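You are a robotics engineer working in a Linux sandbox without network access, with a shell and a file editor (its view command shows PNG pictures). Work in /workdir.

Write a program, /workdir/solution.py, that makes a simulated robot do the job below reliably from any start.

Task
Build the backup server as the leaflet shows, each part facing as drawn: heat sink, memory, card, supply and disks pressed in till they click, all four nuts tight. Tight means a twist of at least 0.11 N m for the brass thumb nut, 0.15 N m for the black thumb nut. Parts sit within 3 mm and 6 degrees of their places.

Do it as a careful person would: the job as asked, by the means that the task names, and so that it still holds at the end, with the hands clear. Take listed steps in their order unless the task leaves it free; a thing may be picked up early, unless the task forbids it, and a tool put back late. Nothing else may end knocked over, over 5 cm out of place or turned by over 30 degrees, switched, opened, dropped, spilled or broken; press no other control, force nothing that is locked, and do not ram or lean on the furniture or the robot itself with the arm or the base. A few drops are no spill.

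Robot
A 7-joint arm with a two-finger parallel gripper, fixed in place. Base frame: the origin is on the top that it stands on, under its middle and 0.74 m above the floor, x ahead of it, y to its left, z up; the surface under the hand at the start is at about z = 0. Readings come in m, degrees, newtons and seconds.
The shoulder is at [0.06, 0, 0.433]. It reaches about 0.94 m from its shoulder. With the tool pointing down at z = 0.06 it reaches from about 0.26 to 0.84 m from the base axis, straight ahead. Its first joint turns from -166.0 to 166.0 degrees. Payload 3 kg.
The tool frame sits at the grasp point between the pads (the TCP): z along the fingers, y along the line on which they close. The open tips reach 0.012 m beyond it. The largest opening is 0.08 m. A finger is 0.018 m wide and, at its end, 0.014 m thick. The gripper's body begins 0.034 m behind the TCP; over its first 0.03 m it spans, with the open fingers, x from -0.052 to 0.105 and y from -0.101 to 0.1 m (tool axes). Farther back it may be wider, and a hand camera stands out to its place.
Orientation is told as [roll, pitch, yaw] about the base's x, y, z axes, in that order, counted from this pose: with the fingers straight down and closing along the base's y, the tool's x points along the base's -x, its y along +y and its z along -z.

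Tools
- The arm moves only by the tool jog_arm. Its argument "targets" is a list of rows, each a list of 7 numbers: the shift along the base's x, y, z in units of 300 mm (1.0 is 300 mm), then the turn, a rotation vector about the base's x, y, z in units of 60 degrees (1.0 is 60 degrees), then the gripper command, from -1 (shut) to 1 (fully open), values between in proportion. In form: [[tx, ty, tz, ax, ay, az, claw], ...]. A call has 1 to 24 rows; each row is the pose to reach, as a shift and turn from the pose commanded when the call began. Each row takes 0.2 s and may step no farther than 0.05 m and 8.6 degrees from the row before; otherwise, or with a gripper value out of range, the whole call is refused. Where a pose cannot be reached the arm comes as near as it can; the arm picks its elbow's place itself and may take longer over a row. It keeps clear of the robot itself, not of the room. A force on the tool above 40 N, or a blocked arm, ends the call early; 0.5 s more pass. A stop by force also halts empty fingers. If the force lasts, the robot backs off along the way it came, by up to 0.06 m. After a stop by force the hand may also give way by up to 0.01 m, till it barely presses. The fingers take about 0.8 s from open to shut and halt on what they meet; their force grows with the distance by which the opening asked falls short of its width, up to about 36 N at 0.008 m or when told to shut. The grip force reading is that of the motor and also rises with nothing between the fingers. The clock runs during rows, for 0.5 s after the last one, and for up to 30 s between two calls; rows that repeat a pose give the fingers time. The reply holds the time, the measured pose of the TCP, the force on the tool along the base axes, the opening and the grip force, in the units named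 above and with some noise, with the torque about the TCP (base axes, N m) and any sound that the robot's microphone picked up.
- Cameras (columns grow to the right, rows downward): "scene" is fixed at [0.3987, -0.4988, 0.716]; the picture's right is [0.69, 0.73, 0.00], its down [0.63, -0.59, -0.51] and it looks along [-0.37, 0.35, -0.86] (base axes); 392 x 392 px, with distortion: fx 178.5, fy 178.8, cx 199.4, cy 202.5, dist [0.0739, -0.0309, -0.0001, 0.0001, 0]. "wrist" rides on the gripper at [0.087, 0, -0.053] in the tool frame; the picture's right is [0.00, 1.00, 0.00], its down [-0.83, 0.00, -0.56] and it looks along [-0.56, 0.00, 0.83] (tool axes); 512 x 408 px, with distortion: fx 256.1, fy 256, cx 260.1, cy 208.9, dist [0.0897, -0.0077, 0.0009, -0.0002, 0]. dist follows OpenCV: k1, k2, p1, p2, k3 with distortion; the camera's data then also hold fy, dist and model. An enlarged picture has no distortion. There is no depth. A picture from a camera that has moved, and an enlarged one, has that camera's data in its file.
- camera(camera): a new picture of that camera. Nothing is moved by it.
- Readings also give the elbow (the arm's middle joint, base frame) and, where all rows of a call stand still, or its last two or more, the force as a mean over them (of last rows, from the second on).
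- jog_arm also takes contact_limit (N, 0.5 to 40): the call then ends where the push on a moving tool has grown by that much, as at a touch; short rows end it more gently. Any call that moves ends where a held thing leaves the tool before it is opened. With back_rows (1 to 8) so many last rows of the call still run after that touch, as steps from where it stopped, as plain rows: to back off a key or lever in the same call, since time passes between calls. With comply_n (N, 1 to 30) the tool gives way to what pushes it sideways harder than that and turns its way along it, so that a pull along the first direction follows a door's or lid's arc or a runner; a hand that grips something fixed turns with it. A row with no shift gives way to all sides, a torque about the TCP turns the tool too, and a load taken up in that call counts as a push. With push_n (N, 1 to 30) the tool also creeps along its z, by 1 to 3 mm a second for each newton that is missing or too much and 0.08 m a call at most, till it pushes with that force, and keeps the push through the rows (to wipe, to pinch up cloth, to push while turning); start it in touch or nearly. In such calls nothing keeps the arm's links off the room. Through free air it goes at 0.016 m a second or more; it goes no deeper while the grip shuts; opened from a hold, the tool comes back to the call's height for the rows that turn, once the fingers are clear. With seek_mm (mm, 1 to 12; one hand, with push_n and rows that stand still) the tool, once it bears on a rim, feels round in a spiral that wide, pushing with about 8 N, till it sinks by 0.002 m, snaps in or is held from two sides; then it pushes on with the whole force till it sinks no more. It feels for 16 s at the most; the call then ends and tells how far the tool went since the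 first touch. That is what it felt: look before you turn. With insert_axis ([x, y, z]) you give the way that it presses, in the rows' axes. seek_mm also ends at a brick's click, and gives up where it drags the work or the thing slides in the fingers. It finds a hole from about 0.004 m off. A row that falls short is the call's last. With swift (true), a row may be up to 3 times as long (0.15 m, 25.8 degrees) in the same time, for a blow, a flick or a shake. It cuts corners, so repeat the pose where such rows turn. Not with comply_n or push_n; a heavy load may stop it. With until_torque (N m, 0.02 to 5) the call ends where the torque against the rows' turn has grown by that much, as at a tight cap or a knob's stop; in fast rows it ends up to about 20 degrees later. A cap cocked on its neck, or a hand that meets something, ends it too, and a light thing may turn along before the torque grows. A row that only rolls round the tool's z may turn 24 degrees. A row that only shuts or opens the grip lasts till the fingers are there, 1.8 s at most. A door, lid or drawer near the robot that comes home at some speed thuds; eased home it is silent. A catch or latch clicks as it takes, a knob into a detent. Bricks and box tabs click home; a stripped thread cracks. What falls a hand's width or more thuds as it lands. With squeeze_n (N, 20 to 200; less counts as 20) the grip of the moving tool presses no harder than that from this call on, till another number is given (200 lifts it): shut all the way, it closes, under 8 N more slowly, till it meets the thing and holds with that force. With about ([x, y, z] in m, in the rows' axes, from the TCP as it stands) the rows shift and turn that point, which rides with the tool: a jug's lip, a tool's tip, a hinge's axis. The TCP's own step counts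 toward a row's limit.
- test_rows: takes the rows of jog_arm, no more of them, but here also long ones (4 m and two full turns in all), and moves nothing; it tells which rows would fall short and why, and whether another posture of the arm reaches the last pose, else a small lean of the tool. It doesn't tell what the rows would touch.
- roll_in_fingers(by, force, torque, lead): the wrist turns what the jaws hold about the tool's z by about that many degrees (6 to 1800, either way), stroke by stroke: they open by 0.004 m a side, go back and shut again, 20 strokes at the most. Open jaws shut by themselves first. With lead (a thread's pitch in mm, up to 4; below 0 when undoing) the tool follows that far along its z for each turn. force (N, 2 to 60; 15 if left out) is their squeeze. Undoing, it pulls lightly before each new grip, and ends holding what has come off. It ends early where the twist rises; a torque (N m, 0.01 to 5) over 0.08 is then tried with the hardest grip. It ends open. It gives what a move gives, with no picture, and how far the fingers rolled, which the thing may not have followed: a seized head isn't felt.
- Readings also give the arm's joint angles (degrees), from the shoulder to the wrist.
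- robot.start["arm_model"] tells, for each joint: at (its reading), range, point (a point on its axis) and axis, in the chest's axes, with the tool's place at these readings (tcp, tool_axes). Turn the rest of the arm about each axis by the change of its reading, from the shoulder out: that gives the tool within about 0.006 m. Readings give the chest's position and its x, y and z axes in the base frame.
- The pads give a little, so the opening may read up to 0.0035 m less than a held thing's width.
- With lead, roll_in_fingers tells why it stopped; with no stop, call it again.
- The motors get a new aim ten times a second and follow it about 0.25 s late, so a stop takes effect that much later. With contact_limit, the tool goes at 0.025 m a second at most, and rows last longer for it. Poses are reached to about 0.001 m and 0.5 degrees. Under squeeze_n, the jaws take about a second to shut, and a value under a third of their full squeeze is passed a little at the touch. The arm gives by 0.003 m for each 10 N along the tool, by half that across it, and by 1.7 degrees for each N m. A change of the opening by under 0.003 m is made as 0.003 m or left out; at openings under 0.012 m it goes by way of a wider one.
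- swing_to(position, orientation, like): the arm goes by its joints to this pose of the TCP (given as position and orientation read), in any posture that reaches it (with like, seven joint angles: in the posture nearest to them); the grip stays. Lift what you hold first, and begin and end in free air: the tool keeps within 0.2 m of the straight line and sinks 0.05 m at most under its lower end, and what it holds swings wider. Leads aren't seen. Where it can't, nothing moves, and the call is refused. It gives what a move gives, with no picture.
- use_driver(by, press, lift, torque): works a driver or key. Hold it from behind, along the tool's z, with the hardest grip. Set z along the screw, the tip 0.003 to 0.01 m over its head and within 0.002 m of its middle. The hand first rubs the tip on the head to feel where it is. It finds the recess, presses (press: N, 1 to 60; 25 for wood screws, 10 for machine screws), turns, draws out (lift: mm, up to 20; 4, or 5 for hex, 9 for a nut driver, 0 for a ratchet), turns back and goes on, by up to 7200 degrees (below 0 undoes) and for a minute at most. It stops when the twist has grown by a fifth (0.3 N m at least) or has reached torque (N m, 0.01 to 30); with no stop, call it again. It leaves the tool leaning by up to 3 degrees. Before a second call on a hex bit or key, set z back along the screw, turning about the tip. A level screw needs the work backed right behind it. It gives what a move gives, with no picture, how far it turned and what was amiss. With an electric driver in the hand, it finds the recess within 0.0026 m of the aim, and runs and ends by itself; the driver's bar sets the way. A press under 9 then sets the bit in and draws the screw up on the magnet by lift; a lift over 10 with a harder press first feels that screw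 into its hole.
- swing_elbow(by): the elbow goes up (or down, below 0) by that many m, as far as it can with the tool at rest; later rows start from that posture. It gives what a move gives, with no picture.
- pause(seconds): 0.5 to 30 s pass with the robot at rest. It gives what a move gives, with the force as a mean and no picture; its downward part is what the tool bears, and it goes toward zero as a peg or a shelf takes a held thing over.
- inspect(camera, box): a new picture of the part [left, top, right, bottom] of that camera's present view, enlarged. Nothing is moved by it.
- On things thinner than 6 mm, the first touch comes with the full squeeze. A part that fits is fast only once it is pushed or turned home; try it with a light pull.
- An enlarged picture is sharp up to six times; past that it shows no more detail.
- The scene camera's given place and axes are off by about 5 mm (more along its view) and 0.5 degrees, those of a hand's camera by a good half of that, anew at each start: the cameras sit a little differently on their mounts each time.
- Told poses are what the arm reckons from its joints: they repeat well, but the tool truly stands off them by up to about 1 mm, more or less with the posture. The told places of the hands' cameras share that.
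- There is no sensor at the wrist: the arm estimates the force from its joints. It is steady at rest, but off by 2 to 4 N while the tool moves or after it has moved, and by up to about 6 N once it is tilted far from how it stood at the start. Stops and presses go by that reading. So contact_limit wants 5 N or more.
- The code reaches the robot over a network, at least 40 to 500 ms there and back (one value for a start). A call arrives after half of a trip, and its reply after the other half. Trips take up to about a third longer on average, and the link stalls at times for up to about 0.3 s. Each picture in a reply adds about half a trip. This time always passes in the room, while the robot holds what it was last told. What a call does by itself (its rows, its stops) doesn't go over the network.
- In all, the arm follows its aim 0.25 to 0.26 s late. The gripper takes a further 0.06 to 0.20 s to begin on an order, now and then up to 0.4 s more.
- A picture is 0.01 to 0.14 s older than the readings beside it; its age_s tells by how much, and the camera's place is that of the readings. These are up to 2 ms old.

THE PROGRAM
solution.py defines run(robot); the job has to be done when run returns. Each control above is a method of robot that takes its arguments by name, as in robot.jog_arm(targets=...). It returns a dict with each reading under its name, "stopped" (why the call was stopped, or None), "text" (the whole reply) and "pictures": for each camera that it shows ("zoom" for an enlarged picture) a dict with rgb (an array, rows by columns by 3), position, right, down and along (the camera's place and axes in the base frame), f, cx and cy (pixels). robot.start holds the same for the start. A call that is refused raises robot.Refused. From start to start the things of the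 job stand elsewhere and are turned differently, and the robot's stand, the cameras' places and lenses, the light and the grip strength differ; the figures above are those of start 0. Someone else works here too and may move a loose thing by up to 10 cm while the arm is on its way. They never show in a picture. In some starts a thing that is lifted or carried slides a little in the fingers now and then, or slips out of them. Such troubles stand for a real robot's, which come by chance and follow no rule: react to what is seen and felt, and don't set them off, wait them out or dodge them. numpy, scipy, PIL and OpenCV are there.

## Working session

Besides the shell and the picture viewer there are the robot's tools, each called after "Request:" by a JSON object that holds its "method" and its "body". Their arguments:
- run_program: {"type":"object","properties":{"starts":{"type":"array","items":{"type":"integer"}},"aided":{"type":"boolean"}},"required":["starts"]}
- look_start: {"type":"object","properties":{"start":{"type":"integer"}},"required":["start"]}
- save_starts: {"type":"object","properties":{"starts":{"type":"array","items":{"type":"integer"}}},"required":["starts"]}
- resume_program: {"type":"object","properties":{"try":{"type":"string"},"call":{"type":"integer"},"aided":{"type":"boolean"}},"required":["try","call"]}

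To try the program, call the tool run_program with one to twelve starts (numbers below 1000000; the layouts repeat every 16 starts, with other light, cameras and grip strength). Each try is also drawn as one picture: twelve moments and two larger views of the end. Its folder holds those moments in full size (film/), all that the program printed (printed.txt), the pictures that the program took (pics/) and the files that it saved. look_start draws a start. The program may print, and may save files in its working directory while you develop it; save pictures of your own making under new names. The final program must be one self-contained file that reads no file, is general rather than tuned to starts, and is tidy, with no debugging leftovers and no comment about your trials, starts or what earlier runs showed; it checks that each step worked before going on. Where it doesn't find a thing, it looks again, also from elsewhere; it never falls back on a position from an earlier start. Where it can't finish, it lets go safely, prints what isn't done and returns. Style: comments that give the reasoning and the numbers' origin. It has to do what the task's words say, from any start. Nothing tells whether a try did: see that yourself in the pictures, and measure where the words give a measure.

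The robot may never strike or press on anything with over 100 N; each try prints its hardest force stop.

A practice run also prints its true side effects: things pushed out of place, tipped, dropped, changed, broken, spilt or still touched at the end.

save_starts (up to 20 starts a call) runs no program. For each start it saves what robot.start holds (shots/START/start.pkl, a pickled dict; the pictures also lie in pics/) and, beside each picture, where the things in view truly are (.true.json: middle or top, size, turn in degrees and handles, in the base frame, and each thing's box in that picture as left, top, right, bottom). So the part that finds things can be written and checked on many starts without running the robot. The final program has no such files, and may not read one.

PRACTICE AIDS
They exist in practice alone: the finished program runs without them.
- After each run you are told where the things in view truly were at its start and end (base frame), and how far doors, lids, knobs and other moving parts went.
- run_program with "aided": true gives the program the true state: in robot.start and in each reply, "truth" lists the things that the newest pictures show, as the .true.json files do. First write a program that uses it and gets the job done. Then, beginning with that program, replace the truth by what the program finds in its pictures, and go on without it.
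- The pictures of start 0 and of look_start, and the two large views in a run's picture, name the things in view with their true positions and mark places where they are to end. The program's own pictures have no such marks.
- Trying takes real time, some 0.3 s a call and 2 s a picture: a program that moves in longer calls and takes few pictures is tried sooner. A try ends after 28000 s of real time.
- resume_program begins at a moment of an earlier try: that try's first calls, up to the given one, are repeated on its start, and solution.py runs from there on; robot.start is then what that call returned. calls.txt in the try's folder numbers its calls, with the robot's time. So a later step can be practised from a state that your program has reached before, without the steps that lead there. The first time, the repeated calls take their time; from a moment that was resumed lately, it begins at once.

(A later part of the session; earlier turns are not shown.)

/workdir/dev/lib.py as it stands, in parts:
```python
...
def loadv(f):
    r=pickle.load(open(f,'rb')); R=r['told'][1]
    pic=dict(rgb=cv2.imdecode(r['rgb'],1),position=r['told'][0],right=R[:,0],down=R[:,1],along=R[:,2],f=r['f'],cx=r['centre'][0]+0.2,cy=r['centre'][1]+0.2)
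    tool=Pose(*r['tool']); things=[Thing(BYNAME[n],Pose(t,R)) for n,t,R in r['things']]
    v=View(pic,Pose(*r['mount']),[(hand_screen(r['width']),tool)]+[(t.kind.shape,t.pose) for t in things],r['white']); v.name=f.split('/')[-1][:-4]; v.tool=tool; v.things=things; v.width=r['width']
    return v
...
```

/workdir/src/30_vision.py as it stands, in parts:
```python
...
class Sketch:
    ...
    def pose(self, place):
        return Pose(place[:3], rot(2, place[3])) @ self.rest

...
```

```bash
cd /workdir; cat src/50_handling.py
```

```text
# ---------------------------------------------------------------------------------------------------------------------
# Handling: picking a part up and bringing it to its place
# ---------------------------------------------------------------------------------------------------------------------

# Where each part is gripped: a point in its frame (mm), the closing line's yaw (0 is along y) and its width there (mm).
# The tips reach 6 mm past the point, which keeps them clear of the rims and neighbours at the part's place.
DISK_HOLDS = [((18, 0, 108), 90, 29.4), ((0, 0, 88), 90, 69.7)]
HOLDS = {BOARD: [((*CHIPSET, 12), 0, 22), ((*CHIPSET, 22.5), 90, 22)],
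         BRASS_NUT: [((0, 0, 17), 0, 17.5)],
         PROCESSOR: [((0, 0, 7.8), yaw, 33.8) for yaw in (0, 90)],
         HEAT_SINK: [((0, 0, 23), yaw, 46) for yaw in (0, 90)],
         MEMORY: [((0, 0, 21), 90, 68)],
         CARD: [((0, -12, 36), 90, 13.8), ((0, 0, 35), 0, 44)],
         SUPPLY: [((0, 0, 27), 0, 43.3)],
         FAN: [((0, 0, 40), 90, 15), ((0, 0, 39), 0, 50)],
         DISKS["blue"]: DISK_HOLDS, DISKS["orange"]: DISK_HOLDS,
         BAR: [((0, 0, 8), 90, 16)],
         BLACK_NUT: [((0, 0, 16), 0, 22.5)]}
PAD_POINT = 6 * MM  # beyond the TCP
# Close to the robot's foot only narrow ranges of lean fit, so the small leans come in fine steps.
LEANS = sorted({*range(-132, 133, 12), *range(-52, 53, 4)})
PLAY, RELEASE = 9 * MM, 5 * MM  # the fingers open this much wider than the part, to take it and to let it go
HOVER = 12 * MM  # a part is lined up this far above where it first meets its seat
BACK = Pose(-0.05 * Z)  # drawn back like this from a grip, the camera has a good view of the part
TOUCH = 7  # N; the force reading wanders by up to 4 N while the arm moves
MAT_LEVEL = Boxes.of([(-1000, 1000, -1000, 1000, -100, MAT / MM)])
CARRY_FLOOR = Boxes.of([(-1000, 1000, -1000, 1000, -100, 50)])  # room for a low thing that someone has moved


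class Grip:
    def __init__(self, tool, width, cost=0.0):
        self.tool, self.width, self.cost = tool, width, cost  # `tool` is the tool's pose in the part's frame

    def opening(self, play):
        return min(self.width + play, FULL_OPENING)


def grips(kind):
    """All grips on a kind of part, the straight and deep ones first."""
    found = []
    for rank, (point, yaw, width) in enumerate(HOLDS[kind]):
        for turn, lean, back in itertools.product(range(0, 360, 180 if kind.period else 15), LEANS, (0, 1.5, 3, 4.5)):
            tool = Pose(np.array(point) * MM, tool_turn(yaw + turn, lean)) @ Pose(-(PAD_POINT + back * MM) * Z)
            bite = kind.shape.high[2] - min((tool @ (np.array([x, 0, 12]) * MM))[2] for x in (-9, 9))
            if abs(lean) > 45 or bite > 0.0035:  # how far the deeper corner of a tip gets below the part's top
                found.append(Grip(tool, width * MM, 0.2 * rank + 0.15 * back + 0.8 * bool(lean) + abs(lean) / 60))
    room = HAND.gaps(*stack([grip.tool for grip in found]), kind.hull)
    return sorted((grip for grip, gap in zip(found, room) if gap > 0.002), key=lambda grip: grip.cost)


def alike(kind, pose):
    """All poses in which a part looks as it does in this one."""
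    return [pose @ at(0, 0, 0, yaw) for yaw in range(0, 360, kind.period or 15)]


class Handler:
    def __init__(self, scene):
        self.scene, self.arm = scene, scene.arm
        self.held = self.grip = None
        self.grips = {kind: grips(kind) for kind in KINDS}
        self.bench = None  # the place that the mainboard came from: flat, free and easy to reach
        self.intent, self.failures = None, []  # the tool's pose that is being worked at, and those that did not work out

    def ease(self, tool, clearance, rise=0.05):
        """How comfortably the tool gets to a pose and away again: up to 2, and below 0 where it cannot."""
        if tool.R[2, 2] > -0.35 or clearance.to_things([tool]) < 0.001 or HAND.gaps(*stack([tool]), MAT_LEVEL)[0] < 0.002:
            return -1
        above, back = tool.shifted(rise * Z), tool @ BACK
        way = line(tool, above) + line(tool, back)
        gap = min(clearance.to_things(way), 0.5 * clearance.to_body(way) + 0.001)
        room = clearance.joint_room([tool, above]) if gap > 0.001 else 0
        failed = sum(norm(other.t - tool.t) < 0.02 and norm(turn_between(other.R, tool.R)) < 20 for other in self.failures)
        return (min(gap / 0.006, 1) + min(room / 12, 1)) * 0.4 ** failed if room > 2 else -1

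    def is_reached(self, tools, hover, clearance):
        """The costly checks: a way in to these poses, and the arm's own word where they are close to its body."""
        nearer = [tool.shifted(0.002 * unit((SHOULDER - tool.t) * [1, 1, 0])) for tool in tools]
        return any(clearance.ways_out([hover, *tools])) and all(
            clearance.to_body([tool]) > 0.02 or self.arm.can_reach(tool, clearance.opening) for tool in nearer)

    def choose(self, thing, goals, entry):
        """The best grip with the best of the goals for it, or None if no grip suits both the part and a goal."""
        ground = Boxes.of([span(thing.middle / MM, 120, 120, -50, min(thing.lowest, MAT) / MM - 0.3)])
        obstacles, known = Boxes.join([self.scene.obstacles(thing), ground]), {}
        # A part that looks the same when turned round is still best left facing as it came.
        goal_costs = [norm(turn_between(thing.pose.R, goal.R)) / (150 if thing.kind.period else 900) for goal in goals]

        def key(tool, opening):
            return tuple(np.round(np.r_[tool.t * 200, tool.R.ravel() * 5, opening * 100], 1) + 0)

        def ease(tool, opening, rise):
            if key(tool, opening) not in known:
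                known[key(tool, opening)] = self.ease(tool, Clearance(obstacles, opening), rise)
            return known[key(tool, opening)]

        def holds_up(grip, tool, play, hover):
            clearance = self.travelling(thing, grip, grip.opening(play))
            if not self.is_reached([tool], tool.shifted(hover * Z), clearance):
                known[key(tool, clearance.opening)] = -1
            return known[key(tool, clearance.opening)] > 0

        for _ in range(25):
            best, choice = -math.inf, None
            for grip in self.grips[thing.kind]:
                if 6 - grip.cost - min(goal_costs) < best:
                    break
                tool = thing.pose @ grip.tool
                here = ease(tool, grip.opening(PLAY), 0.05)
                merit = here - grip.cost - norm(turn_between(self.arm.aim.R, tool.R)) / 900
                for goal, cost in zip(goals, goal_costs) if here > 0 else ():
                    there = ease(goal @ grip.tool, grip.opening(RELEASE), entry + 0.03) if merit + 4 - cost > best else -1
                    if there > 0 and merit + 2 * there - cost > best:
                        best, choice = merit + 2 * there - cost, (grip, goal)
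            if not choice:
                return None
            grip, goal = choice
            LOG("choose", thing.kind.name, best, "cost", grip.cost, "width", grip.width / MM, "lean", round(math.degrees(math.asin(grip.tool.R[2, 0]))), "yaw", round(Pose(R=goal.R @ grip.tool.R @ DOWN).yaw), len(known))
            if (holds_up(grip, thing.pose @ grip.tool, PLAY, 0.02)
                    and holds_up(grip, goal @ grip.tool, RELEASE, entry + HOVER)):
                return choice
        return None

    def travelling(self, *carrying):
        """The clearance for longer moves, as things are now or with a given thing, grip and opening."""
        thing, grip, opening = carrying or (self.held, self.grip, self.arm.opening)
        load = thing and thing.kind.hull.placed(grip.tool.inv)
        return Clearance(Boxes.join([self.scene.obstacles(thing), CARRY_FLOOR]), opening, load)

    def rise(self):
        """Gets the hand into open air, or at least up as far as it goes."""
        for way in itertools.islice(self.travelling().ways_out([self.arm.aim]), 15):
            if self.arm.can_follow(way) and not self.arm.follow(way):
                return
        self.arm.shift(0.04 * Z, step=0.01)

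    def come_over(self, hover, *onward):
        """Travels to open air near a pose and comes in to it, in a posture that can go on through further poses."""
        self.intent, clearance = onward[0], self.travelling()
        for above, outside in itertools.islice(clearance.ways_out([hover, *onward]), 3):
            if self.arm.travel([outside, above, hover, *onward], clearance):
                return self.arm.go(above, hover)
        raise Hindered("found no clear way to " + np.array2string(hover.t, precision=3))

    def pick(self, thing, goals, entry):
        """Picks a part up with a grip that also suits one of the goals; returns that goal, or None if no grip does."""
        arm, scene, kind = self.arm, self.scene, thing.kind
        for _ in range(4):
            choice = self.choose(thing, goals, entry)
            if not choice:
                return None
            grip, goal = choice
            arm.set_opening(grip.opening(PLAY))
            planned = thing.pose @ grip.tool
            self.come_over(planned @ BACK, planned)
            if not scene.refresh(thing):
                scene.lose(thing)
                raise Trouble("the " + kind.name + " is no longer where it was")
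            tool = thing.pose @ grip.tool
            LOG("pick", kind.name, "off plan", (tool.t - planned.t) / MM, turn_between(planned.R, tool.R))
            if (norm(tool.t - planned.t) < 0.01 and norm(turn_between(planned.R, tool.R)) < 8
                    and self.ease(tool, Clearance(scene.obstacles(thing), arm.opening)) > 0):
                break
            self.rise()
        else:
            raise Hindered("the " + kind.name + " is not seen the same way twice")
        arm.settle(tool @ Pose(-0.02 * Z))
        if arm.shift(tool.t - arm.pose.t, step=0.004, contact_limit=TOUCH) and norm(tool.t - arm.pose.t) > 0.003:
            self.back_off()
            raise Hindered("the fingers met something beside the " + kind.name)
        arm.set_opening(0)
        LOG("  gripped", arm.width / MM, (arm.pose.t - tool.t) / MM)
        if not -0.0045 < arm.width - grip.width < 0.003:  # the pads give by up to 3.5 mm
            arm.set_opening(grip.opening(PLAY))
            self.back_off()
            raise Hindered("the fingers did not close on the " + kind.name)
        if kind is BOARD and self.bench is None:
            self.bench = thing.pose
        self.held, self.grip = thing, Grip(thing.pose.inv @ arm.pose, grip.width)
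        thing.origin, thing.level = thing.pose, None
        arm.go(arm.aim.shifted(0.025 * Z), step=0.006)
        self.check_load()
        self.rise()
        return goal

    def held_pose(self):
        return self.arm.pose @ self.grip.tool.inv

    def has_dropped(self):
        return self.held is not None and self.arm.width < min(self.grip.width - 0.006, self.grip.width / 2)

    def check_load(self):
        if self.has_dropped():
            raise Trouble("the " + self.held.kind.name + " slipped out")

    def look_at_load(self):
        """Measures how the part sits in the fingers now, for it may have slid."""
        self.check_load()
        thing, kind = self.held, self.held.kind
        before = thing.pose = self.held_pose()
        view = self.scene.close_up(before @ kind.shape.corners, 0.015)
        firm, slid = (self.scene.measure(kind, before, [view], spread, self.grip.tool.t)
                      for spread in ((0.8, 0.8, 0.4, 0.7, 0.7, 1.2), (3, 3, 4, 5, 5, 4)))
        pose, sureness = slid if slid[1] > firm[1] + 0.06 else firm
        LOG("  load", view.name, firm[1], slid[1], (before.inv @ pose).t / MM, turn_between(np.eye(3), (before.inv @ pose).R))
        if sureness < 0.35:
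            raise Hindered("the " + kind.name + " is not in the fingers as it was")
        thing.pose = pose
        self.grip = Grip(pose.inv @ self.arm.pose, self.grip.width)

    def lower(self, goal, beyond):
        """Lowers the held part till it touches or is a little beyond a pose; returns how far it stays above that."""
        way = (self.held_pose().t - goal.t)[2] + beyond
        self.arm.shift(-way * Z, step=0.002 if way < 0.035 else 0.004, contact_limit=TOUCH)
        self.check_load()
        LOG("  lowered", (self.held_pose().t - goal.t) / MM, self.arm.force)
        return (self.held_pose().t - goal.t)[2]

    def back_off(self):
        """Draws the hand back along the fingers, as far as it goes."""
        if not self.arm.follow([self.arm.aim @ Pose(-0.02 * Z)], 0.005):
            self.arm.follow([self.arm.aim @ BACK @ Pose(0.02 * Z)])

    def release(self):
        self.held.pose = self.held_pose()
        self.held = None
        self.arm.set_opening(self.grip.opening(RELEASE))
        self.back_off()

    def set_down(self, goal, entry=0.0):
        thing, tool = self.held, goal @ self.grip.tool
        self.come_over(tool.shifted((entry + 0.02) * Z), tool)
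        self.look_at_load()
        self.arm.settle((goal @ self.grip.tool).shifted((entry + 0.008) * Z))
        self.lower(goal, 0.004)
        self.release()
        thing.level = Thing(thing.kind, goal).lowest
        self.rise()

    def put_back(self):
        """Gets rid of the held part: where it came from, which may be a holder, or else right below the hand."""
        try:
            self.set_down(self.held.origin, 0.02)
        except Trouble:
            if self.held and not self.has_dropped():
                self.arm.shift(-self.arm.pose.t * Z, step=0.004, contact_limit=TOUCH)
                self.release()
                self.rise()

    def stopovers(self, thing):
        """Lists of poses to set a part down in, for a better grip: upright first, then as it lies but in the open."""
        kind, scene = thing.kind, self.scene
        # A nut is so short that the hand, turned on its side, only clears the table if the nut is set on something tall.
        tops = [other.pose @ (other.kind.shape.high * Z) for other in scene.things
                if other.kind in (SUPPLY, HEAT_SINK) and other is not thing and other.pose.tilt < 8 and not kind.period]
        spots = [] if self.bench is None else [self.bench.t]
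        for turn, points in ((np.eye(3), spots + tops), (thing.flattened()[0].pose.R, spots)):
            for point in points:
                poses = []
                for yaw in range(0, 360, 15):
                    resting = Thing(kind, Pose(R=rot(2, yaw) @ turn))
                    poses.append(resting.pose.shifted(point - [*resting.middle[:2], resting.lowest]))
                if norm(thing.middle - poses[0] @ kind.shape.middle) > 0.005:
                    yield poses

    def fetch(self, thing, goals, entry):
        """Gets a part into the fingers in a grip that suits one of the goals, setting it down in between if need be."""
        for _ in range(4):
            goal = self.pick(thing, goals, entry)
            if goal:
                return goal
            stopover = next(filter(None, (self.pick(thing, poses, 0.008) for poses in self.stopovers(thing))), None)
            if not stopover:
                break
            self.set_down(stopover)
        raise Trouble("no grip suits the " + thing.kind.name)
```

```bash
cd /workdir; cat src/60_building.py src/70_main.py; cat dev/full.py dev/mk.sh dev/l.sh dev/tr.sh
```

```text
# ---------------------------------------------------------------------------------------------------------------------
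# Building, in the leaflet's order
# ---------------------------------------------------------------------------------------------------------------------

PITCH = {BRASS_NUT: 0.8 * MM, BLACK_NUT: 1 * MM}  # M5 and M6
TIGHT = {BRASS_NUT: 0.11, BLACK_NUT: 0.15}  # N m, from the task
TORQUE_DOUBT = 0.16  # N m; the arm's estimate wanders by up to this much


class Step:
    """A part's seat in the frame of its base. `entry` is how far above that it first meets a rim or stud, and `slack`
    how far above it a light push leaves it (mm)."""

    def __init__(self, kind, base, place, height, entry, slack=0, clicks=False):
        self.kind, self.base, self.seat = kind, base, at(*place, height)
        self.entry, self.slack, self.clicks = entry * MM, slack * MM, clicks
        self.thing, self.done = None, False


def leaflet_steps():
    studs = [np.add(BOARD_PLACE, hole) for hole in HOLES]
    return ([Step(BOARD, CHASSIS, BOARD_PLACE, STANDOFF, 15)]
            + [Step(BRASS_NUT, CHASSIS, stud, STANDOFF + BOARD_TOP, 12, 5) for stud in studs]
            + [Step(PROCESSOR, BOARD, SOCKET, BOARD_TOP, 12), Step(HEAT_SINK, BOARD, SOCKET, BOARD_TOP + 6, 6, 2, True)]
            + [Step(MEMORY, BOARD, slot, BOARD_TOP, 7, 8, True) for slot in MEMORY_SLOTS]
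            + [Step(CARD, BOARD, CARD_SLOT, BOARD_TOP, 7, 7, True), Step(SUPPLY, CHASSIS, SUPPLY_PLACE, FLOOR, 14, 2, True)]
            + [Step(FAN, CHASSIS, place, FLOOR, 24) for place in FAN_PLACES]
            + [Step(DISKS[colour], CHASSIS, bay, FLOOR, 55, 3, True) for colour, bay in zip(DISK_ORDER, BAYS)]
            + [Step(BAR, CHASSIS, (POSTS[0][0], 0), SHOULDER_OF_POST, 22.3)]
            + [Step(BLACK_NUT, CHASSIS, post, SHOULDER_OF_POST + 10.2, 12.1, 6.2) for post in POSTS])


class Builder(Handler):
    def base(self, step):
        return next(thing for thing in self.scene.things if thing.kind is step.base)

    def seat(self, step):
        return self.base(step).pose @ step.seat

    def look_at_base(self, step):
        """Measures the chassis or the board round a seat, and moves all that is built so far along with it."""
        base, scene = self.base(step), self.scene
        view = scene.close_up(self.seat(step).t[None], 0.045 + step.kind.shape.radius)
        pose, sureness = fit(base.kind.shape, base.pose, [view], (1.5, 1.5, 0.7, 0.2, 0.2, 0.5), step.seat.t)
        LOG("  base", view.name, sureness, ((pose @ step.seat).t - self.seat(step).t) / MM, turn_between(base.pose.R, pose.R))
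        if sureness < 0.35:
            raise Trouble("the " + base.kind.name + " is not seen where it was")
        change = pose @ base.pose.inv
        for thing in scene.things:
            if thing.fitted:
                thing.pose = change @ thing.pose

    def press(self, step):
        """Pushes the held part in, ever harder, till it clicks."""
        arm = self.arm
        for push in (14, 22, 30, 30):
            if "snap" in arm.heard or self.has_dropped():
                break
            arm.run_rows([arm.aim] * 6, push_n=push, insert_axis=[0, 0, -1])
            LOG("  pushed", push, (self.held_pose().t - self.seat(step).t) / MM, arm.force, arm.heard)
        arm.go(arm.pose.shifted(0.0005 * Z))
        return "snap" in arm.heard

    def insert(self, step, facing):
        """Lines the held part up over its seat and puts it in; returns whether it went home."""
        arm = self.arm
        self.look_at_load()
        self.look_at_base(step)
        goal = self.seat(step) @ facing
        arm.settle((goal @ self.grip.tool).shifted((step.entry + 0.004) * Z), self.grip.tool.inv.t)
        arm.heard = ""
        short = self.lower(goal, 0.002)
        if step.clicks:
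            return short < step.slack + 0.003 and self.press(step)
        return short < step.slack + 0.002

    def put_in(self, step):
        arm, scene = self.arm, self.scene
        goals = alike(step.kind, self.seat(step))
        if self.held:
            clearance = Clearance(scene.obstacles(self.held), self.grip.opening(RELEASE))
            ease, goal = max(((self.ease(goal @ self.grip.tool, clearance, step.entry + 0.03), goal) for goal in goals),
                             key=lambda entry: entry[0])
            if ease < 0.35:  # as good as that is a pose that has failed twice
                self.put_back()
        if not self.held:
            if not scene.loose(step.kind):
                scene.find_again(step.kind)
            if not scene.loose(step.kind):
                raise Trouble("the " + step.kind.name + " is not to be found")
            goal = self.fetch(max(scene.loose(step.kind), key=lambda thing: thing.pose.tilt), goals, step.entry)
        thing, facing, tool = self.held, self.seat(step).inv @ goal, goal @ self.grip.tool
        hover = tool.shifted((step.entry + HOVER) * Z)
        self.come_over(hover, tool)
        for _ in range(3):
            if self.insert(step, facing):
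                break
            arm.go(arm.aim.shifted((hover.t - arm.aim.t) * Z), step=0.005)
        else:
            raise Hindered("the " + step.kind.name + " does not go in")
        self.release()
        thing.pose = (self.seat(step) @ facing).shifted(step.slack * Z * (step.kind in PITCH))
        self.confirm(step, thing)
        self.rise()

    def confirm(self, step, thing):
        """Looks whether a part that was just let go sits in its place; if not, it counts as loose again."""
        scene = self.scene
        for again in (False, True):
            if again:
                self.rise()
                scene.go_look(thing.middle, 0.25)
            view = scene.close_up(thing.pose @ step.kind.shape.corners, 0.012)
            pose, sureness = scene.measure(step.kind, thing.pose, [view], (1.2, 1.2, 0.5, 0.5, 0.5, 2))
            LOG("  seated", view.name, sureness, (thing.pose.inv @ pose).t / MM, turn_between(thing.pose.R, pose.R))
            if sureness > 0.4 and norm(pose.t - thing.pose.t) < 0.003:
                break
        else:
            raise Trouble("the " + step.kind.name + " does not sit right")
        thing.pose, thing.fitted, step.thing = pose, True, thing
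        if step.kind is BOARD:
            self.look_at_base(step)
            thing.pose = pose

    def stroke_room(self, nut, grip, clearance):
        """How far (degrees) the hand can turn a nut back and forth from a grip, up to 60 each way."""
        angles = np.arange(0, 61, 2)
        free = []
        for side in SIDES:
            things, body = clearance.gaps(*stack([nut @ at(0, 0, 0, side * angle) @ grip.tool for angle in angles]))
            free.append(np.argmin(np.r_[(things > 0.0015) & (body > 0.002), False]) - 1)
        return 2 * min(free)

    def turning_grip(self, nut, way, clearance):
        """The grip that allows the longest strokes on a nut with some way to go down, and half their length."""
        best, choice, down = -math.inf, None, nut.pose.shifted(-way * Z)
        for grip in self.grips[nut.kind]:
            if 5 - grip.cost / 2 < best:
                break
            room = self.stroke_room(down, grip, clearance) if grip.tool.R[2, 2] < -0.6 else 0
            tool = nut.pose @ grip.tool
            cost = grip.cost / 2 + norm(turn_between(self.arm.aim.R, tool.R)) / 900

            def merit(ease):
                return 3 * math.log(room, 60) + ease - cost

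            ease = self.ease(tool, clearance) if room >= 8 and merit(2) > best else -1
            while room >= 8 and ease > 0 and merit(ease) > best:
                tools = [tool] + [down @ at(0, 0, 0, side * room) @ grip.tool for side in (1, 0, -1)]
                if clearance.joint_room(tools) > 3 and self.is_reached(tools, tool @ BACK, self.travelling(None, None, clearance.opening)):
                    best, choice = merit(ease), (grip, room)
                    break
                room *= 0.7
        if not choice:
            raise Trouble("no room to turn the " + nut.kind.name)
        LOG("turning", best, "cost", choice[0].cost, "lean", round(math.degrees(math.asin(choice[0].tool.R[2, 0]))), "yaw", round(Pose(R=nut.pose.R @ choice[0].tool.R @ DOWN).yaw), "room", choice[1])
        return choice

    def way_to_go(self, step):
        """Measures a nut on its stud; returns how far it is above its seat."""
        nut = step.thing
        view = self.scene.close_up(nut.pose @ nut.kind.shape.corners, 0.012)
        pose, sureness = self.scene.measure(nut.kind, nut.pose, [view], (0.8, 0.8, 2, 0.05, 0.05, 0.05))
        LOG("  nut", view.name, sureness, (pose.t - self.seat(step).t) / MM)
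        if sureness < 0.35:
            raise Hindered("the " + nut.kind.name + " is not seen on its stud")
        nut.pose = pose
        return max((pose.t - self.seat(step).t)[2], 0)

    def tighten(self, step):
        """Runs a nut down stroke by stroke, till it resists with well over the twist that is asked."""
        arm, nut, pitch = self.arm, step.thing, PITCH[step.kind]
        opening = self.grips[nut.kind][0].opening(7 * MM)
        way = max((nut.pose.t - self.seat(step).t)[2], 0)
        nut.pose = Pose(nut.pose.t, rot(2, nut.pose.yaw))
        grip, room = self.turning_grip(nut, way, Clearance(self.scene.obstacles(nut), opening))

        def tool(angle, height=0.0):
            return nut.pose @ Pose(height * Z, rot(2, angle)) @ grip.tool

        def arc(first, last, height=0.0):
            return [tool(angle, height) for angle in np.linspace(first, last, 2 + int(abs(last - first) / 8.4))]

        arm.set_opening(opening)
        self.come_over(tool(0) @ BACK, tool(0), tool(room), tool(-room), tool(-room, -way), tool(room, -way))
        way = self.way_to_go(step)
        arm.settle(tool(0) @ Pose(-0.015 * Z))
        if arm.follow([tool(0).shifted(arm.aim.t - arm.pose.t)], step=0.004, contact_limit=TOUCH):
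            self.back_off()
            raise Hindered("the fingers met something beside the " + nut.kind.name)
        # The work ends after three stops by torque, or two turns beyond the reckoned way: then the pads have been
        # slipping on a seated nut, which takes 0.25 N m or more at the full squeeze.
        left, angle, stops = way / pitch * 360 + 720, 0, []
        try:
            while left > 0 and sum(stops[-5:]) < 3:
                back = [arm.aim] + arc(angle, room) + [tool(room)] * 2  # open, turn back, wait, shut
                stopped = arm.run_rows(back, [opening] * (len(back) - 1) + [0])
                angle = -turn_between(arm.pose.R, tool(0).R)[2]
                if stopped or abs(arm.width - grip.width) > 0.004:
                    raise Hindered("the fingers did not close on the " + nut.kind.name)
                before = arm.pose
                stopped = arm.run_rows(arc(room, -room, -0.0005)[1:], until_torque=TIGHT[nut.kind] + TORQUE_DOUBT)
                stroke = -turn_between(before.R, arm.pose.R)[2]
                LOG("   ", round(left), round(stroke), arm.reply["wrist_torque"][2], arm.force, arm.width / MM, stopped and stopped[:60])
                sunk = min(stroke / 360 * pitch, way)
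                left, angle, way, nut.pose = left - stroke, angle - stroke, way - sunk, nut.pose.shifted(-sunk * Z)
                stops.append("torque" in (stopped or ""))
                if stopped and not stops[-1] and stroke < room:
                    raise Hindered("the arm stopped in a stroke: " + stopped)
        finally:
            arm.set_opening(opening)
            arm.run_rows(arc(angle, 0))
            self.back_off()
        if self.way_to_go(step) > 0.0015:
            raise Trouble("the " + nut.kind.name + " is not down on its seat yet")
        self.rise()

    def recover(self):
        """Gets the hand clear after trouble."""
        if self.has_dropped():
            self.held.pose = self.held_pose()
            self.scene.lose(self.held)
            self.held = None
        self.rise()

    def give_up(self):
        """Puts down what the hand holds and gets it clear."""
        try:
            self.recover()
            if self.held:
                self.put_back()
        except (Trouble, self.arm.robot.Refused) as trouble:
            print("The hand may not be clear:", trouble)

    def do(self, step):
        for attempt in range(8):
            try:
                if attempt:
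                    self.recover()
                if not step.thing:
                    self.put_in(step)
                if step.kind in PITCH:
                    self.tighten(step)
                step.done = True
                return
            except (Trouble, self.arm.robot.Refused) as trouble:
                print(f"{step.kind.name}: {trouble}")
                LOG("TROUBLE", _calls[0], trouble)
                if isinstance(trouble, Hindered) and self.intent and not self.has_dropped():
                    self.failures.append(self.intent)
        raise Trouble("gave up on the " + step.kind.name)


def review(scene, steps):
    """Looks over the finished server; returns the steps whose parts are seen to be out of place."""
    wrong = []
    for x in (-80, 70):
        scene.go_look(scene.chassis.pose @ (np.array([x, 0, 50]) * MM), 0.27)
        for step in steps:
            thing = step.thing
            if abs((scene.chassis.pose.inv @ thing.middle)[0] / MM - x) > 75 or thing.kind is PROCESSOR:
                continue
            view = scene.close_up(thing.pose @ thing.kind.shape.corners, 0.012)
            if view.cover(thing.kind.shape, thing.pose) > 0.3:
                pose, sureness = scene.measure(thing.kind, thing.pose, [view], (1.5, 1.5, 1, 1, 1, 2))
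                LOG("  review", thing.kind.name, view.name, sureness, (pose.t - thing.pose.t) / MM)
                if sureness < 0.25 or norm(pose.t - thing.pose.t) > 0.0045:
                    wrong.append(step)
    return wrong


def run(robot):
    scene = Scene(Arm(robot))
    builder, steps, doubtful = Builder(scene), leaflet_steps(), []
    try:
        scene.set_up()
        scene.survey(KINDS)
        for step in steps:
            builder.do(step)
        doubtful = review(scene, steps)
    except (Trouble, robot.Refused) as trouble:
        print("Stopped:", trouble)
        builder.give_up()
    left = [step.kind.name for step in steps if not step.done]
    print("Not done: " + ", ".join(left) if left else "The server is built.")
    if doubtful:
        print("Not seen in place at the end: " + ", ".join(step.kind.name for step in doubtful))
STOP = 99
_run, _do, _steps = run, Builder.do, leaflet_steps()
leaflet_steps = lambda: _steps
def _do_saved(self, step):
    self.steps = _steps; i = _steps.index(step)
    if step.done: return
    if i >= STOP: raise Trouble("STOP")
    if i == 0 and not STATE: checkpoint(self.scene, "s", self)
    if STATE and self.bench is None and STATE.get("bench"): self.bench = Pose(*STATE["bench"])
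    _do(self, step); checkpoint(self.scene, str(i), self)
Builder.do = _do_saved
def run(robot):
    global Scene
    robot = Counted(robot)
    if STATE:
        scene = restore(robot, STATE); survey = scene.survey
        for step, i in zip(_steps, STATE.get("steps") or []): step.thing, step.done = scene.things[i], True
        scene.set_up = lambda: None
        scene.survey = lambda *a: setattr(scene, "survey", survey)
        Scene = lambda arm: scene
    _run(robot)
#!/bin/bash
# usage: mk.sh program.py [run folder] [checkpoint] ; builds a development solution.py
cd /workdir; cat src/*.py dev/debug.py > solution.py
if [ -n "$2" ]; then echo "STATE = $(cat runs/$2/cp_$3.txt)" >> solution.py; grep -o "'calls': [0-9]*" runs/$2/cp_$3.txt; else echo "STATE = None" >> solution.py; fi
cat $1 >> solution.py; (cd /tmp; python3 /workdir/solution.py) && echo built
#!/bin/bash
# shows log and trace of a run (default: newest); b = brief log
cd /workdir; r=${2:-$(ls runs | tail -1)}; echo $r
case $1 in l) cut -c1-200 runs/$r/log.txt;; t) cut -c1-400 runs/$r/trace.txt;;
b) sed -n '/== checkpoint s/,$p;' runs/$r/log.txt | grep -v "^    " | sed 's/np.float64//g' | cut -c1-190;; esac
#!/bin/bash
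# tr.sh run first last : compact trace
awk -v a=$2 -v b=$3 '{if ($1 ~ /^[0-9]+$/) n=$1; if (n>=a && n<=b) print}' /workdir/runs/$1/trace.txt | sed -E 's/ T \[[^]]*\]//; s/roll: [^/]*\/?//; s/mean force: [^/]*\/?//; s/stops so far: [0-9]+, the hardest at [0-9]+ N//; s/; the commanded pose is now the measured one//; s/ \{\}//; s/ +/ /g; s/\(the readings are from after the stop\)//; s/the force on the tool changed by as much as was asked/touch/; s/another posture of the arm reaches the last pose/other/' | grep -v "every row is in reach" | cut -c1-${4:-200}
```

```bash
cd /workdir; cat dev/debug.py; cat dev/lib.py; cat dev/show.py; ls runs/033_start8 | head -30
```

```text
import pickle, time, base64, zlib, re
np.set_printoptions(suppress=True, linewidth=220, precision=2)
_log = open("log.txt", "a")
def LOG(*a):
    print(*[("%.2f" % x if isinstance(x, float) else x) for x in a], file=_log, flush=True)
_shots = [0]; _calls = [0]
_shoot = Scene.shoot
def _shoot_saved(self, box):
    view = _shoot(self, box); _shots[0] += 1
    state = dict(rgb=cv2.imencode(".png", view.rgb)[1], told=(view.told.t, view.told.R), f=view.f, centre=view.centre, mount=(self.mount.t, self.mount.R), white=self.white,
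                 tool=(self.arm.pose.t, self.arm.pose.R), width=self.arm.width, things=[(t.kind.name, t.pose.t, t.pose.R) for t in self.things])
    view.name = "v%03d" % _shots[0]
    pickle.dump(state, open(view.name + ".pkl", "wb"))
    return view
Scene.shoot = _shoot_saved
_trace = open("trace.txt", "a")
class Counted:
    def __init__(self, robot):
        self._robot = robot; self.start = robot.start; self.Refused = robot.Refused
    def __getattr__(self, name):
        def call(**k):
            _calls[0] += 1
            short = {a: b for a, b in k.items() if a not in ("targets", "position", "orientation", "like", "camera")}
            try:
                r = getattr(self._robot, name)(**k)
            except self._robot.Refused as e:
                _calls[0] -= 1; print("--", name, {a: np.round(b, 3).tolist() for a, b in k.items() if a != "targets"}, "REFUSED", e, file=_trace, flush=True); raise
            text = [l for l in r["text"].split("\n") if l and not re.match(r"(time_s|position|orientation|ft_force|wrist_torque|width|grasp_force|joint angles|elbow|chest)", l)]
            if name == "inspect": print(_calls[0], "v%03d" % (_shots[0] + 1), file=_trace, flush=True)
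            elif "position" in r: print(_calls[0], name, len(k.get("targets", [])), short, "t", r["time_s"], np.array(r["position"]) * 1000, r["orientation"], "F", r["ft_force"], "T", r["wrist_torque"], "w", r["width"], r["grasp_force"], ("q %s" % np.round(r["joint angles"]).astype(int)), "|", " / ".join(text).replace("joints allow a turn about the tool's z of", "roll"), file=_trace, flush=True)
            else: print(_calls[0], name, " / ".join(text)[:300], file=_trace, flush=True)
            return r
        return call
_KIND = {k.name: k for k in KINDS + [CHASSIS, LEAFLET]}
def checkpoint(scene, name, builder=None):
    P = lambda p: (p.t.tolist(), p.R.tolist())
    arm = scene.arm
    state = dict(calls=_calls[0], shots=_shots[0], mount=P(scene.mount), white=list(map(float, scene.white)), camera=P(scene.camera), aim=P(arm.aim), opening=arm.opening,
                 lens={k: (np.array(v).tolist() if k != "rgb" else v.shape) for k, v in scene.lens.items() if k in ("rgb", "f", "cx", "cy", "dist")},
                 things=[(t.kind.name, P(t.pose), t.fitted) for t in scene.things], leaflet=P(scene.leaflet.pose),
                 bench=builder and builder.bench and P(builder.bench), steps=builder and [scene.things.index(s.thing) for s in builder.steps if s.thing])
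    open("cp_%s.txt" % name, "w").write(repr(state)); LOG("== checkpoint", name, _calls[0], "cpu", time.process_time(), "t", arm.reply["time_s"], "MB", __import__("resource").getrusage(0).ru_maxrss // 1024)
def restore(robot, state):
    _calls[0], _shots[0] = state["calls"], state["shots"]
    if "position" not in robot.start: robot.start = robot.pause(seconds=0.5)
    arm = Arm(robot); arm.opening = state["opening"]; arm.aim = Pose(*state["aim"])
    scene = Scene.__new__(Scene); scene.arm = arm; scene.lens = dict(state["lens"]); scene.lens["rgb"] = np.zeros(state["lens"]["rgb"], np.uint8)
    scene.camera, scene.mount, scene.white = Pose(*state["camera"]), Pose(*state["mount"]), np.array(state["white"])
    scene.things, scene.sketches, scene.last_seen = [], {}, None
    for name, pose, fitted in state["things"]:
        scene.things.append(Thing(_KIND[name], Pose(*pose))); scene.things[-1].fitted = fitted
    scene.chassis = scene.things[0]; scene.leaflet = Thing(LEAFLET, Pose(*state["leaflet"]))
    return scene
import glob, pickle, sys, time
for _f in sorted(glob.glob('/workdir/src/*.py')): exec(compile(open(_f).read(), _f, 'exec'))
np.set_printoptions(suppress=True, linewidth=200, precision=3)
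def hand_screen(width):
    b=fingers(width); return Shape([(c,h+0.0015,False,None) for c,h in zip(b.centres,b.halves)])
def loadview(f, mount=Pose()):
    r=pickle.load(open(f,'rb')); p=r['pictures']; p=p.get('zoom') or p.get('wrist')
    v=View(p,mount); v.name=f.split('/')[-1][:-4]
    if 'tool' in r: v.tool=Pose(*r['tool']); v.screens=[(hand_screen(r['width_']),v.tool)]
    return v
def overlay(v, items, scale=1, gamma=0.7, n=1500):
    im=(255*(v.rgb[:,:,::-1]/255.)**gamma).astype(np.uint8)
    im=cv2.resize(im,None,fx=scale,fy=scale,interpolation=cv2.INTER_CUBIC)
    for shape,pose in items:
        pts,tg=along(*v.edge_samples(shape,pose,n))
        if not len(pts): continue
        px=v.project(pose@pts); o,s=v.nearest_edges(px,v.normals(pose@pts,tg@pose.R.T),4)
        good=(abs(o[:,8])<1.0)&(s[:,8]>0.3)
        for q,g in zip((px+0.5)*scale-0.5,good):
            cv2.circle(im,(int(round(q[0]*16)),int(round(q[1]*16))),10,(0,255,0) if g else (255,0,255),-1,cv2.LINE_AA,4)
    cv2.putText(im,getattr(v,'name',''),(3,12),0,0.45,(0,255,255))
    return im
def tile(ims, cols, out='/tmp/m.png'):
    h=max(i.shape[0] for i in ims); w=max(i.shape[1] for i in ims); rows=-(-len(ims)//cols)
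    W=np.zeros((rows*h,cols*w,3),np.uint8)
    for k,i in enumerate(ims): W[k//cols*h:k//cols*h+i.shape[0],k%cols*w:k%cols*w+i.shape[1]]=i
    cv2.imwrite(out,W)
import json
NAMES={'server chassis':CHASSIS,'mainboard':BOARD,'processor':PROCESSOR,'cooling fan':FAN,'clamp bar':BAR,'brass thumb nut':BRASS_NUT,'heat sink':HEAT_SINK,'memory module':MEMORY,'network card':CARD,'power supply':SUPPLY,'hard disk':DISKS['blue'],'black thumb nut':BLACK_NUT}
def truth(s):
    th={}
    for f in glob.glob(f'/workdir/shots/{s%16}/pics/*.true.json'):
        for t in json.load(open(f))['things']: th[(t['name'],tuple(t['centre']))]=t
    return list(th.values())
def rectify(v,pose,xr,yr,res):
    xs=np.arange(xr[0],xr[1],res); ys=np.arange(yr[1],yr[0],-res); P=np.stack([*np.meshgrid(xs,ys),np.zeros((len(ys),len(xs)))],-1)*MM
    return cv2.remap(np.ascontiguousarray(v.rgb[:,:,::-1]),v.project(pose@P).astype(np.float32),None,cv2.INTER_LINEAR)
def LOG(*a): print(*[("%.2f" % x if isinstance(x, float) else x) for x in a])
BYNAME={k.name:k for k in KINDS+[CHASSIS]}
def loadv(f):
    r=pickle.load(open(f,'rb')); R=r['told'][1]
    pic=dict(rgb=cv2.imdecode(r['rgb'],1),position=r['told'][0],right=R[:,0],down=R[:,1],along=R[:,2],f=r['f'],cx=r['centre'][0]+0.2,cy=r['centre'][1]+0.2)
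    tool=Pose(*r['tool']); things=[Thing(BYNAME[n],Pose(t,R)) for n,t,R in r['things']]
    v=View(pic,Pose(*r['mount']),[(hand_screen(r['width']),tool)]+[(t.kind.shape,t.pose) for t in things],r['white']); v.name=f.split('/')[-1][:-4]; v.tool=tool; v.things=things; v.width=r['width']
    return v
def offline_scene(v):
    s=Scene.__new__(Scene); s.things=list(v.things); s.sketches={}; s.chassis=next(t for t in s.things if t.kind is CHASSIS); s.leaflet=Thing(LEAFLET,s.chassis.pose@at(0,140,0)); s.white=v.white
    return s
class FakeArm:
    q=np.array([0,20,0,130,0,30,0.]); opening=0.03; width=0.03; aim=pose=Pose([.4,0,.3],DOWN); random=np.random.default_rng(0)
def load_state(run,name):
    st=eval(open(f'/workdir/runs/{run}/cp_{name}.txt').read()); s=Scene.__new__(Scene); s.arm=FakeArm(); s.things=[]; s.sketches={}
    for n,p,f in st['things']: s.things.append(Thing(BYNAME[n],Pose(*p))); s.things[-1].fitted=f
    s.chassis=s.things[0]; s.leaflet=Thing(LEAFLET,Pose(*st['leaflet'])); s.camera=Pose(*st['camera']); s.mount=Pose(*st['mount']); s.white=np.array(st['white'])
    return s
def scatter(x,y,c,lim,title='',size=(560,380),text=False):
    im=np.full((size[1],size[0],3),255,np.uint8); x=np.array(x,float); y=np.array(y,float)
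    fx=lambda v:45+(v-x.min())/(np.ptp(x)+1e-9)*(size[0]-65); fy=lambda v:size[1]-25-(v-y.min())/(np.ptp(y)+1e-9)*(size[1]-50)
    col=cv2.applyColorMap(np.clip((np.array(c)-lim[0])/(lim[1]-lim[0])*255,0,255).astype(np.uint8)[:,None],cv2.COLORMAP_JET)[:,0]
    for v in np.linspace(x.min(),x.max(),7): cv2.putText(im,'%.0f'%v,(int(fx(v))-12,size[1]-6),0,0.4,(0,0,0))
    for v in np.linspace(y.min(),y.max(),7): cv2.putText(im,'%.0f'%v,(2,int(fy(v))+4),0,0.4,(0,0,0))
    for a,b,k,v in zip(x,y,col,c):
        if text: cv2.putText(im,'%.0f'%v,(int(fx(a))-8,int(fy(b))+4),0,0.35,tuple(int(0.75*q) for q in k))
        else: cv2.circle(im,(int(fx(a)),int(fy(b))),4,tuple(map(int,k)),-1)
    cv2.putText(im,title,(50,14),0,0.45,(0,0,0)); return im
exec(open('/workdir/dev/lib.py').read())
# usage: show.py run cols scale v... : saved views with the things known at that time drawn in
run=sys.argv[1]; run=sorted(glob.glob('/workdir/runs/*'))[-1].split('/')[-1] if run=='.' else run
ims=[]
for n in sys.argv[4:]:
    v=loadv(f'/workdir/runs/{run}/v{int(n.rstrip("r")):03d}.pkl')
    ims.append(overlay(v,[] if n.endswith('r') else [(t.kind.shape,t.pose) for t in v.things if v.shows(v.project(t.middle),-400)],float(sys.argv[3]),n=500))
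tile(ims,int(sys.argv[2]))
calls.txt
cp_0.txt
cp_1.txt
cp_2.txt
cp_3.txt
cp_4.txt
cp_5.txt
cp_6.txt
cp_7.txt
cp_8.txt
cp_9.txt
cp_s.txt
film
film.png
log.txt
pics
printed.txt
solution.py
trace.txt
v001.pkl
v002.pkl
v003.pkl
v004.pkl
v005.pkl
v006.pkl
v007.pkl
v008.pkl
v009.pkl
v010.pkl
v011.pkl
```

```bash
cd /workdir; dev/tr.sh 033_start8 684 706 220; grep -n "fan" runs/033_start8/log.txt | cut -c1-200 | tail -30
```

```text
684 jog_arm 2 t 1127.4 [314.6 -85.4 114.1] [-1.1, 0.1, -45.4] F [-0.1, 1.0, 2.7] w 0.0593 0.1 q [-26 23 24 156 110 -11 -69] | 
685 test_rows would fall short: row 9 (row 9: joint 6, 7 at its end (1 is at the shoulder); short by 0.033 m and 4.0 degrees; other)
686 test_rows would fall short: row 6, 7, 8, 9 (row 6: joint 6, 7 at its end (1 is at the shoulder); short by 0.014 m and 85.0 degrees; other)
687 test_rows would fall short: row 9 (row 9: joint 6, 7 at its end (1 is at the shoulder); short by 0.043 m and 5.0 degrees; other)
688 test_rows would fall short: row 6, 7, 8, 9 (row 6: joint 6, 7 at its end (1 is at the shoulder); short by 0.016 m and 98.0 degrees; other)
689 test_rows would fall short: row 7, 8, 9, 10 (row 7: joint 6, 7 at its end (1 is at the shoulder); short by 0.011 m and 2.0 degrees; other)
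690 test_rows would fall short: row 6, 7, 8, 9, 10 (row 6: joint 6, 7 at its end (1 is at the shoulder); short by 0.017 m and 113.0 degrees; other)
691 swing_to 0 t 1130.8 [ 423.3 -122.1 165.5] [8.3, -13.8, -10.4] F [0.3, 2.2, 1.2] w 0.0593 0.1 q [-30 12 20 154 82 4 -84] | 
692 swing_to 0 t 1131.9 [ 447.7 -131.1 190.3] [6.9, -17.7, 2.1] F [-0.9, 1.5, 0.9] w 0.0593 0.1 q [-31 8 18 154 72 9 -87] | 
693 swing_to 0 t 1133.6 [ 295.4 -372.3 219.1] [-8.2, -16.9, 7.9] F [1.5, 1.2, -1.4] w 0.0593 0.1 q [ -50 6 -3 152 58 13 -116] | 
694 swing_to 0 t 1136.0 [ 16.2 -463.8 252.2] [-17.6, -6.7, 10.4] F [1.7, 0.4, 0.5] w 0.0593 0.0 q [ -69 3 -23 150 46 16 -144] | 
695 swing_to 0 t 1138.0 [ -10.4 -462.3 255. ] [-18.2, -6.0, 10.6] F [0.8, 1.7, -0.8] w 0.0593 0.1 q [ -71 3 -25 150 46 16 -148] | 
696 swing_to 0 t 1139.7 [ 72. -331. 112.9] [0.0, 0.0, 9.4] F [1.4, 0.9, 2.4] w 0.0593 0.1 q [ -74 20 -2 160 52 1 -137] | 
698 jog_arm 3 t 1141.2 [ 72.2 -331.5 102.8] [0.0, 0.0, 9.5] F [0.6, 1.0, 1.9] w 0.0593 0.0 q [ -79 22 3 159 54 -1 -139] | 
699 v114
700 jog_arm 5 t 1143.7 [ 71.6 -339.7 89.6] [-3.6, 0.0, 9.6] F [-0.8, 3.6, 31.3] w 0.0593 0.1 q [-100 28 22 157 55 -12 -145] | 
701 jog_arm 3 t 1144.8 [ 75.9 -340.2 89.1] [-4.8, -0.2, 10.3] F [-0.8, 2.0, 2.0] w 0.0593 0.1 q [-104 29 26 158 52 -15 -143] | / stopped in row 2: the force on the tool passed its limit at 43 N 
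703 jog_arm 4 t 1146.7 [ 75.7 -339.3 108.7] [-4.2, 0.1, 10.5] F [-0.9, 2.4, 0.0] w 0.0593 0.0 q [ -95 23 19 159 55 -9 -143] | 
704 jog_arm 2 t 1148.4 [ 75.7 -339.3 108.6] [-4.2, 0.1, 10.5] F [-1.0, 2.3, -0.1] w 0.0593 0.0 q [ -95 23 19 159 55 -9 -143] | 
706 jog_arm 11 t 1151.7 [ 70.8 -329.4 112.8] [0.7, 0.3, 9.7] F [1.5, 1.2, 0.4] w 0.0593 0.0 q [ -72 19 -4 160 49 2 -134] | 
29:  v022 fan 0.91 0.80 [  72. -331.   33.] 9 0
30:  examine v023 fan [0.82, 0.82, 0.51, 0.82, 0.52, 0.82] [ 156.01 -234.68    8.11] 45 0.00
31:  v023 fan 0.77 0.82 [ 156. -235.   33.] 45 0
292:choose fan 5.73 cost 0.00 width 15.00 lean 0 yaw -45 8
293:  examine v110 fan [0.91, 0.91, 0.54, 0.87, 0.54, 0.87] [ 155.21 -234.18    8.41] 45 0.10
294:pick fan off plan [-0.78  0.52  0.3 ] [-0.02  0.02  0.06]
308:choose fan 5.33 cost 0.20 width 50.00 lean 0 yaw 45 10
310:  examine v114 fan [0.93, 0.93, 0.37, 0.93, 0.38, 0.93] [  71.02 -330.4     8.06] 9 0.00
311:pick fan off plan [-0.86  0.81 -0.12] [-0.02  0.01 -0.09]
314:choose fan 4.34 cost 0.20 width 50.00 lean 0 yaw 45 114
315:  examine v115 fan [0.93, 0.93, 0.37, 0.92, 0.37, 0.92] [  71.1  -330.52    8.03] 9 0.00
316:pick fan off plan [ 0.07 -0.13 -0.02] [ 0.   -0.01  0.03]
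319:choose fan 3.87 cost 0.20 width 50.00 lean 0 yaw 45 332
320:  examine v116 fan [0.92, 0.92, 0.37, 0.92, 0.37, 0.92] [  71.23 -330.24    8.01] 9 0.00
321:pick fan off plan [ 0.13  0.28 -0.03] [ 0.    0.01 -0.  ]
323:choose fan 3.68 cost 0.20 width 50.00 lean 0 yaw 45 409
324:  examine v117 fan [0.92, 0.92, 0.37, 0.92, 0.37, 0.92] [  70.93 -330.32    8.13] 9 0.00
325:pick fan off plan [-0.3  -0.07  0.12] [-0.   -0.    0.01]
328:choose fan 3.61 cost 0.20 width 50.00 lean 0 yaw 45 436
329:  examine v118 fan [0.92, 0.92, 0.37, 0.92, 0.37, 0.92] [  71.17 -330.35    7.92] 9 0.00
330:pick fan off plan [ 0.23 -0.04 -0.21] [-0.   -0.   -0.01]
333:choose fan 3.58 cost 0.20 width 50.00 lean 0 yaw 45 444
334:  examine v119 fan [0.93, 0.93, 0.36, 0.92, 0.37, 0.92] [  71.24 -330.67    8.1 ] 9 0.00
335:pick fan off plan [ 0.08 -0.32  0.18] [-0.01  0.01  0.02]
338:choose fan 3.57 cost 0.20 width 50.00 lean 0 yaw 45 444
339:  examine v120 fan [0.92, 0.92, 0.36, 0.92, 0.38, 0.92] [  71.07 -330.57    7.89] 9 0.00
340:pick fan off plan [-0.18  0.1  -0.21] [ 0.   -0.01 -0.  ]
343:choose fan 3.56 cost 0.20 width 50.00 lean 0 yaw 45 453
344:  examine v121 fan [0.93, 0.93, 0.38, 0.93, 0.38, 0.93] [  71.27 -330.63    7.8 ] 9 0.00
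345:pick fan off plan [ 0.2  -0.05 -0.09] [-0.   -0.01  0.03]
```

```bash
cd /workdir; export OPENBLAS_NUM_THREADS=1; ls runs/033_start8/film; python3 - <<'E'
exec(open('/workdir/dev/lib.py').read())
v=loadv('/workdir/runs/033_start8/v114.pkl')
for t in v.things: print(t.kind.name,(t.middle*1000).round(),round(t.pose.yaw))
E
python3 dev/show.py 033_start8 3 1 114 115 116 22 20 21
```

```text
00_0s.png
01_43s.png
02_80s.png
03_129s.png
04_183s.png
05_290s.png
06_413s.png
07_596s.png
08_709s.png
09_876s.png
10_1024s.png
11_1233s.png
chassis [ 347. -108.   65.] -135
power supply [ 460. -101.   28.] -135
clamp bar [  40. -421.   13.] 45
orange disk [ 191. -298.   68.] -135
blue disk [ 256. -363.   68.] -135
blue disk [ 224. -331.   68.] -135
blue disk [ 256. -363.   68.] -135
blue disk [ 256. -363.   68.] -135
fan [  72. -331.   33.] 9
fan [304. -82.  34.] 44
black thumb nut [  -3. -287.   17.] 1
black thumb nut [ -53. -263.   17.] -3
orange disk [ 148. -401.   70.] 45
mainboard [382. -27.  26.] -135
heat sink [338. -28.  40.] 45
card [416.  14.  41.] -134
memory module [429. -51.  33.] 45
memory module [413. -35.  33.] 45
processor [338. -29.  21.] 45
brass thumb nut [383.  46.  28.] -105
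brass thumb nut [374. -96.  30.] -105
```

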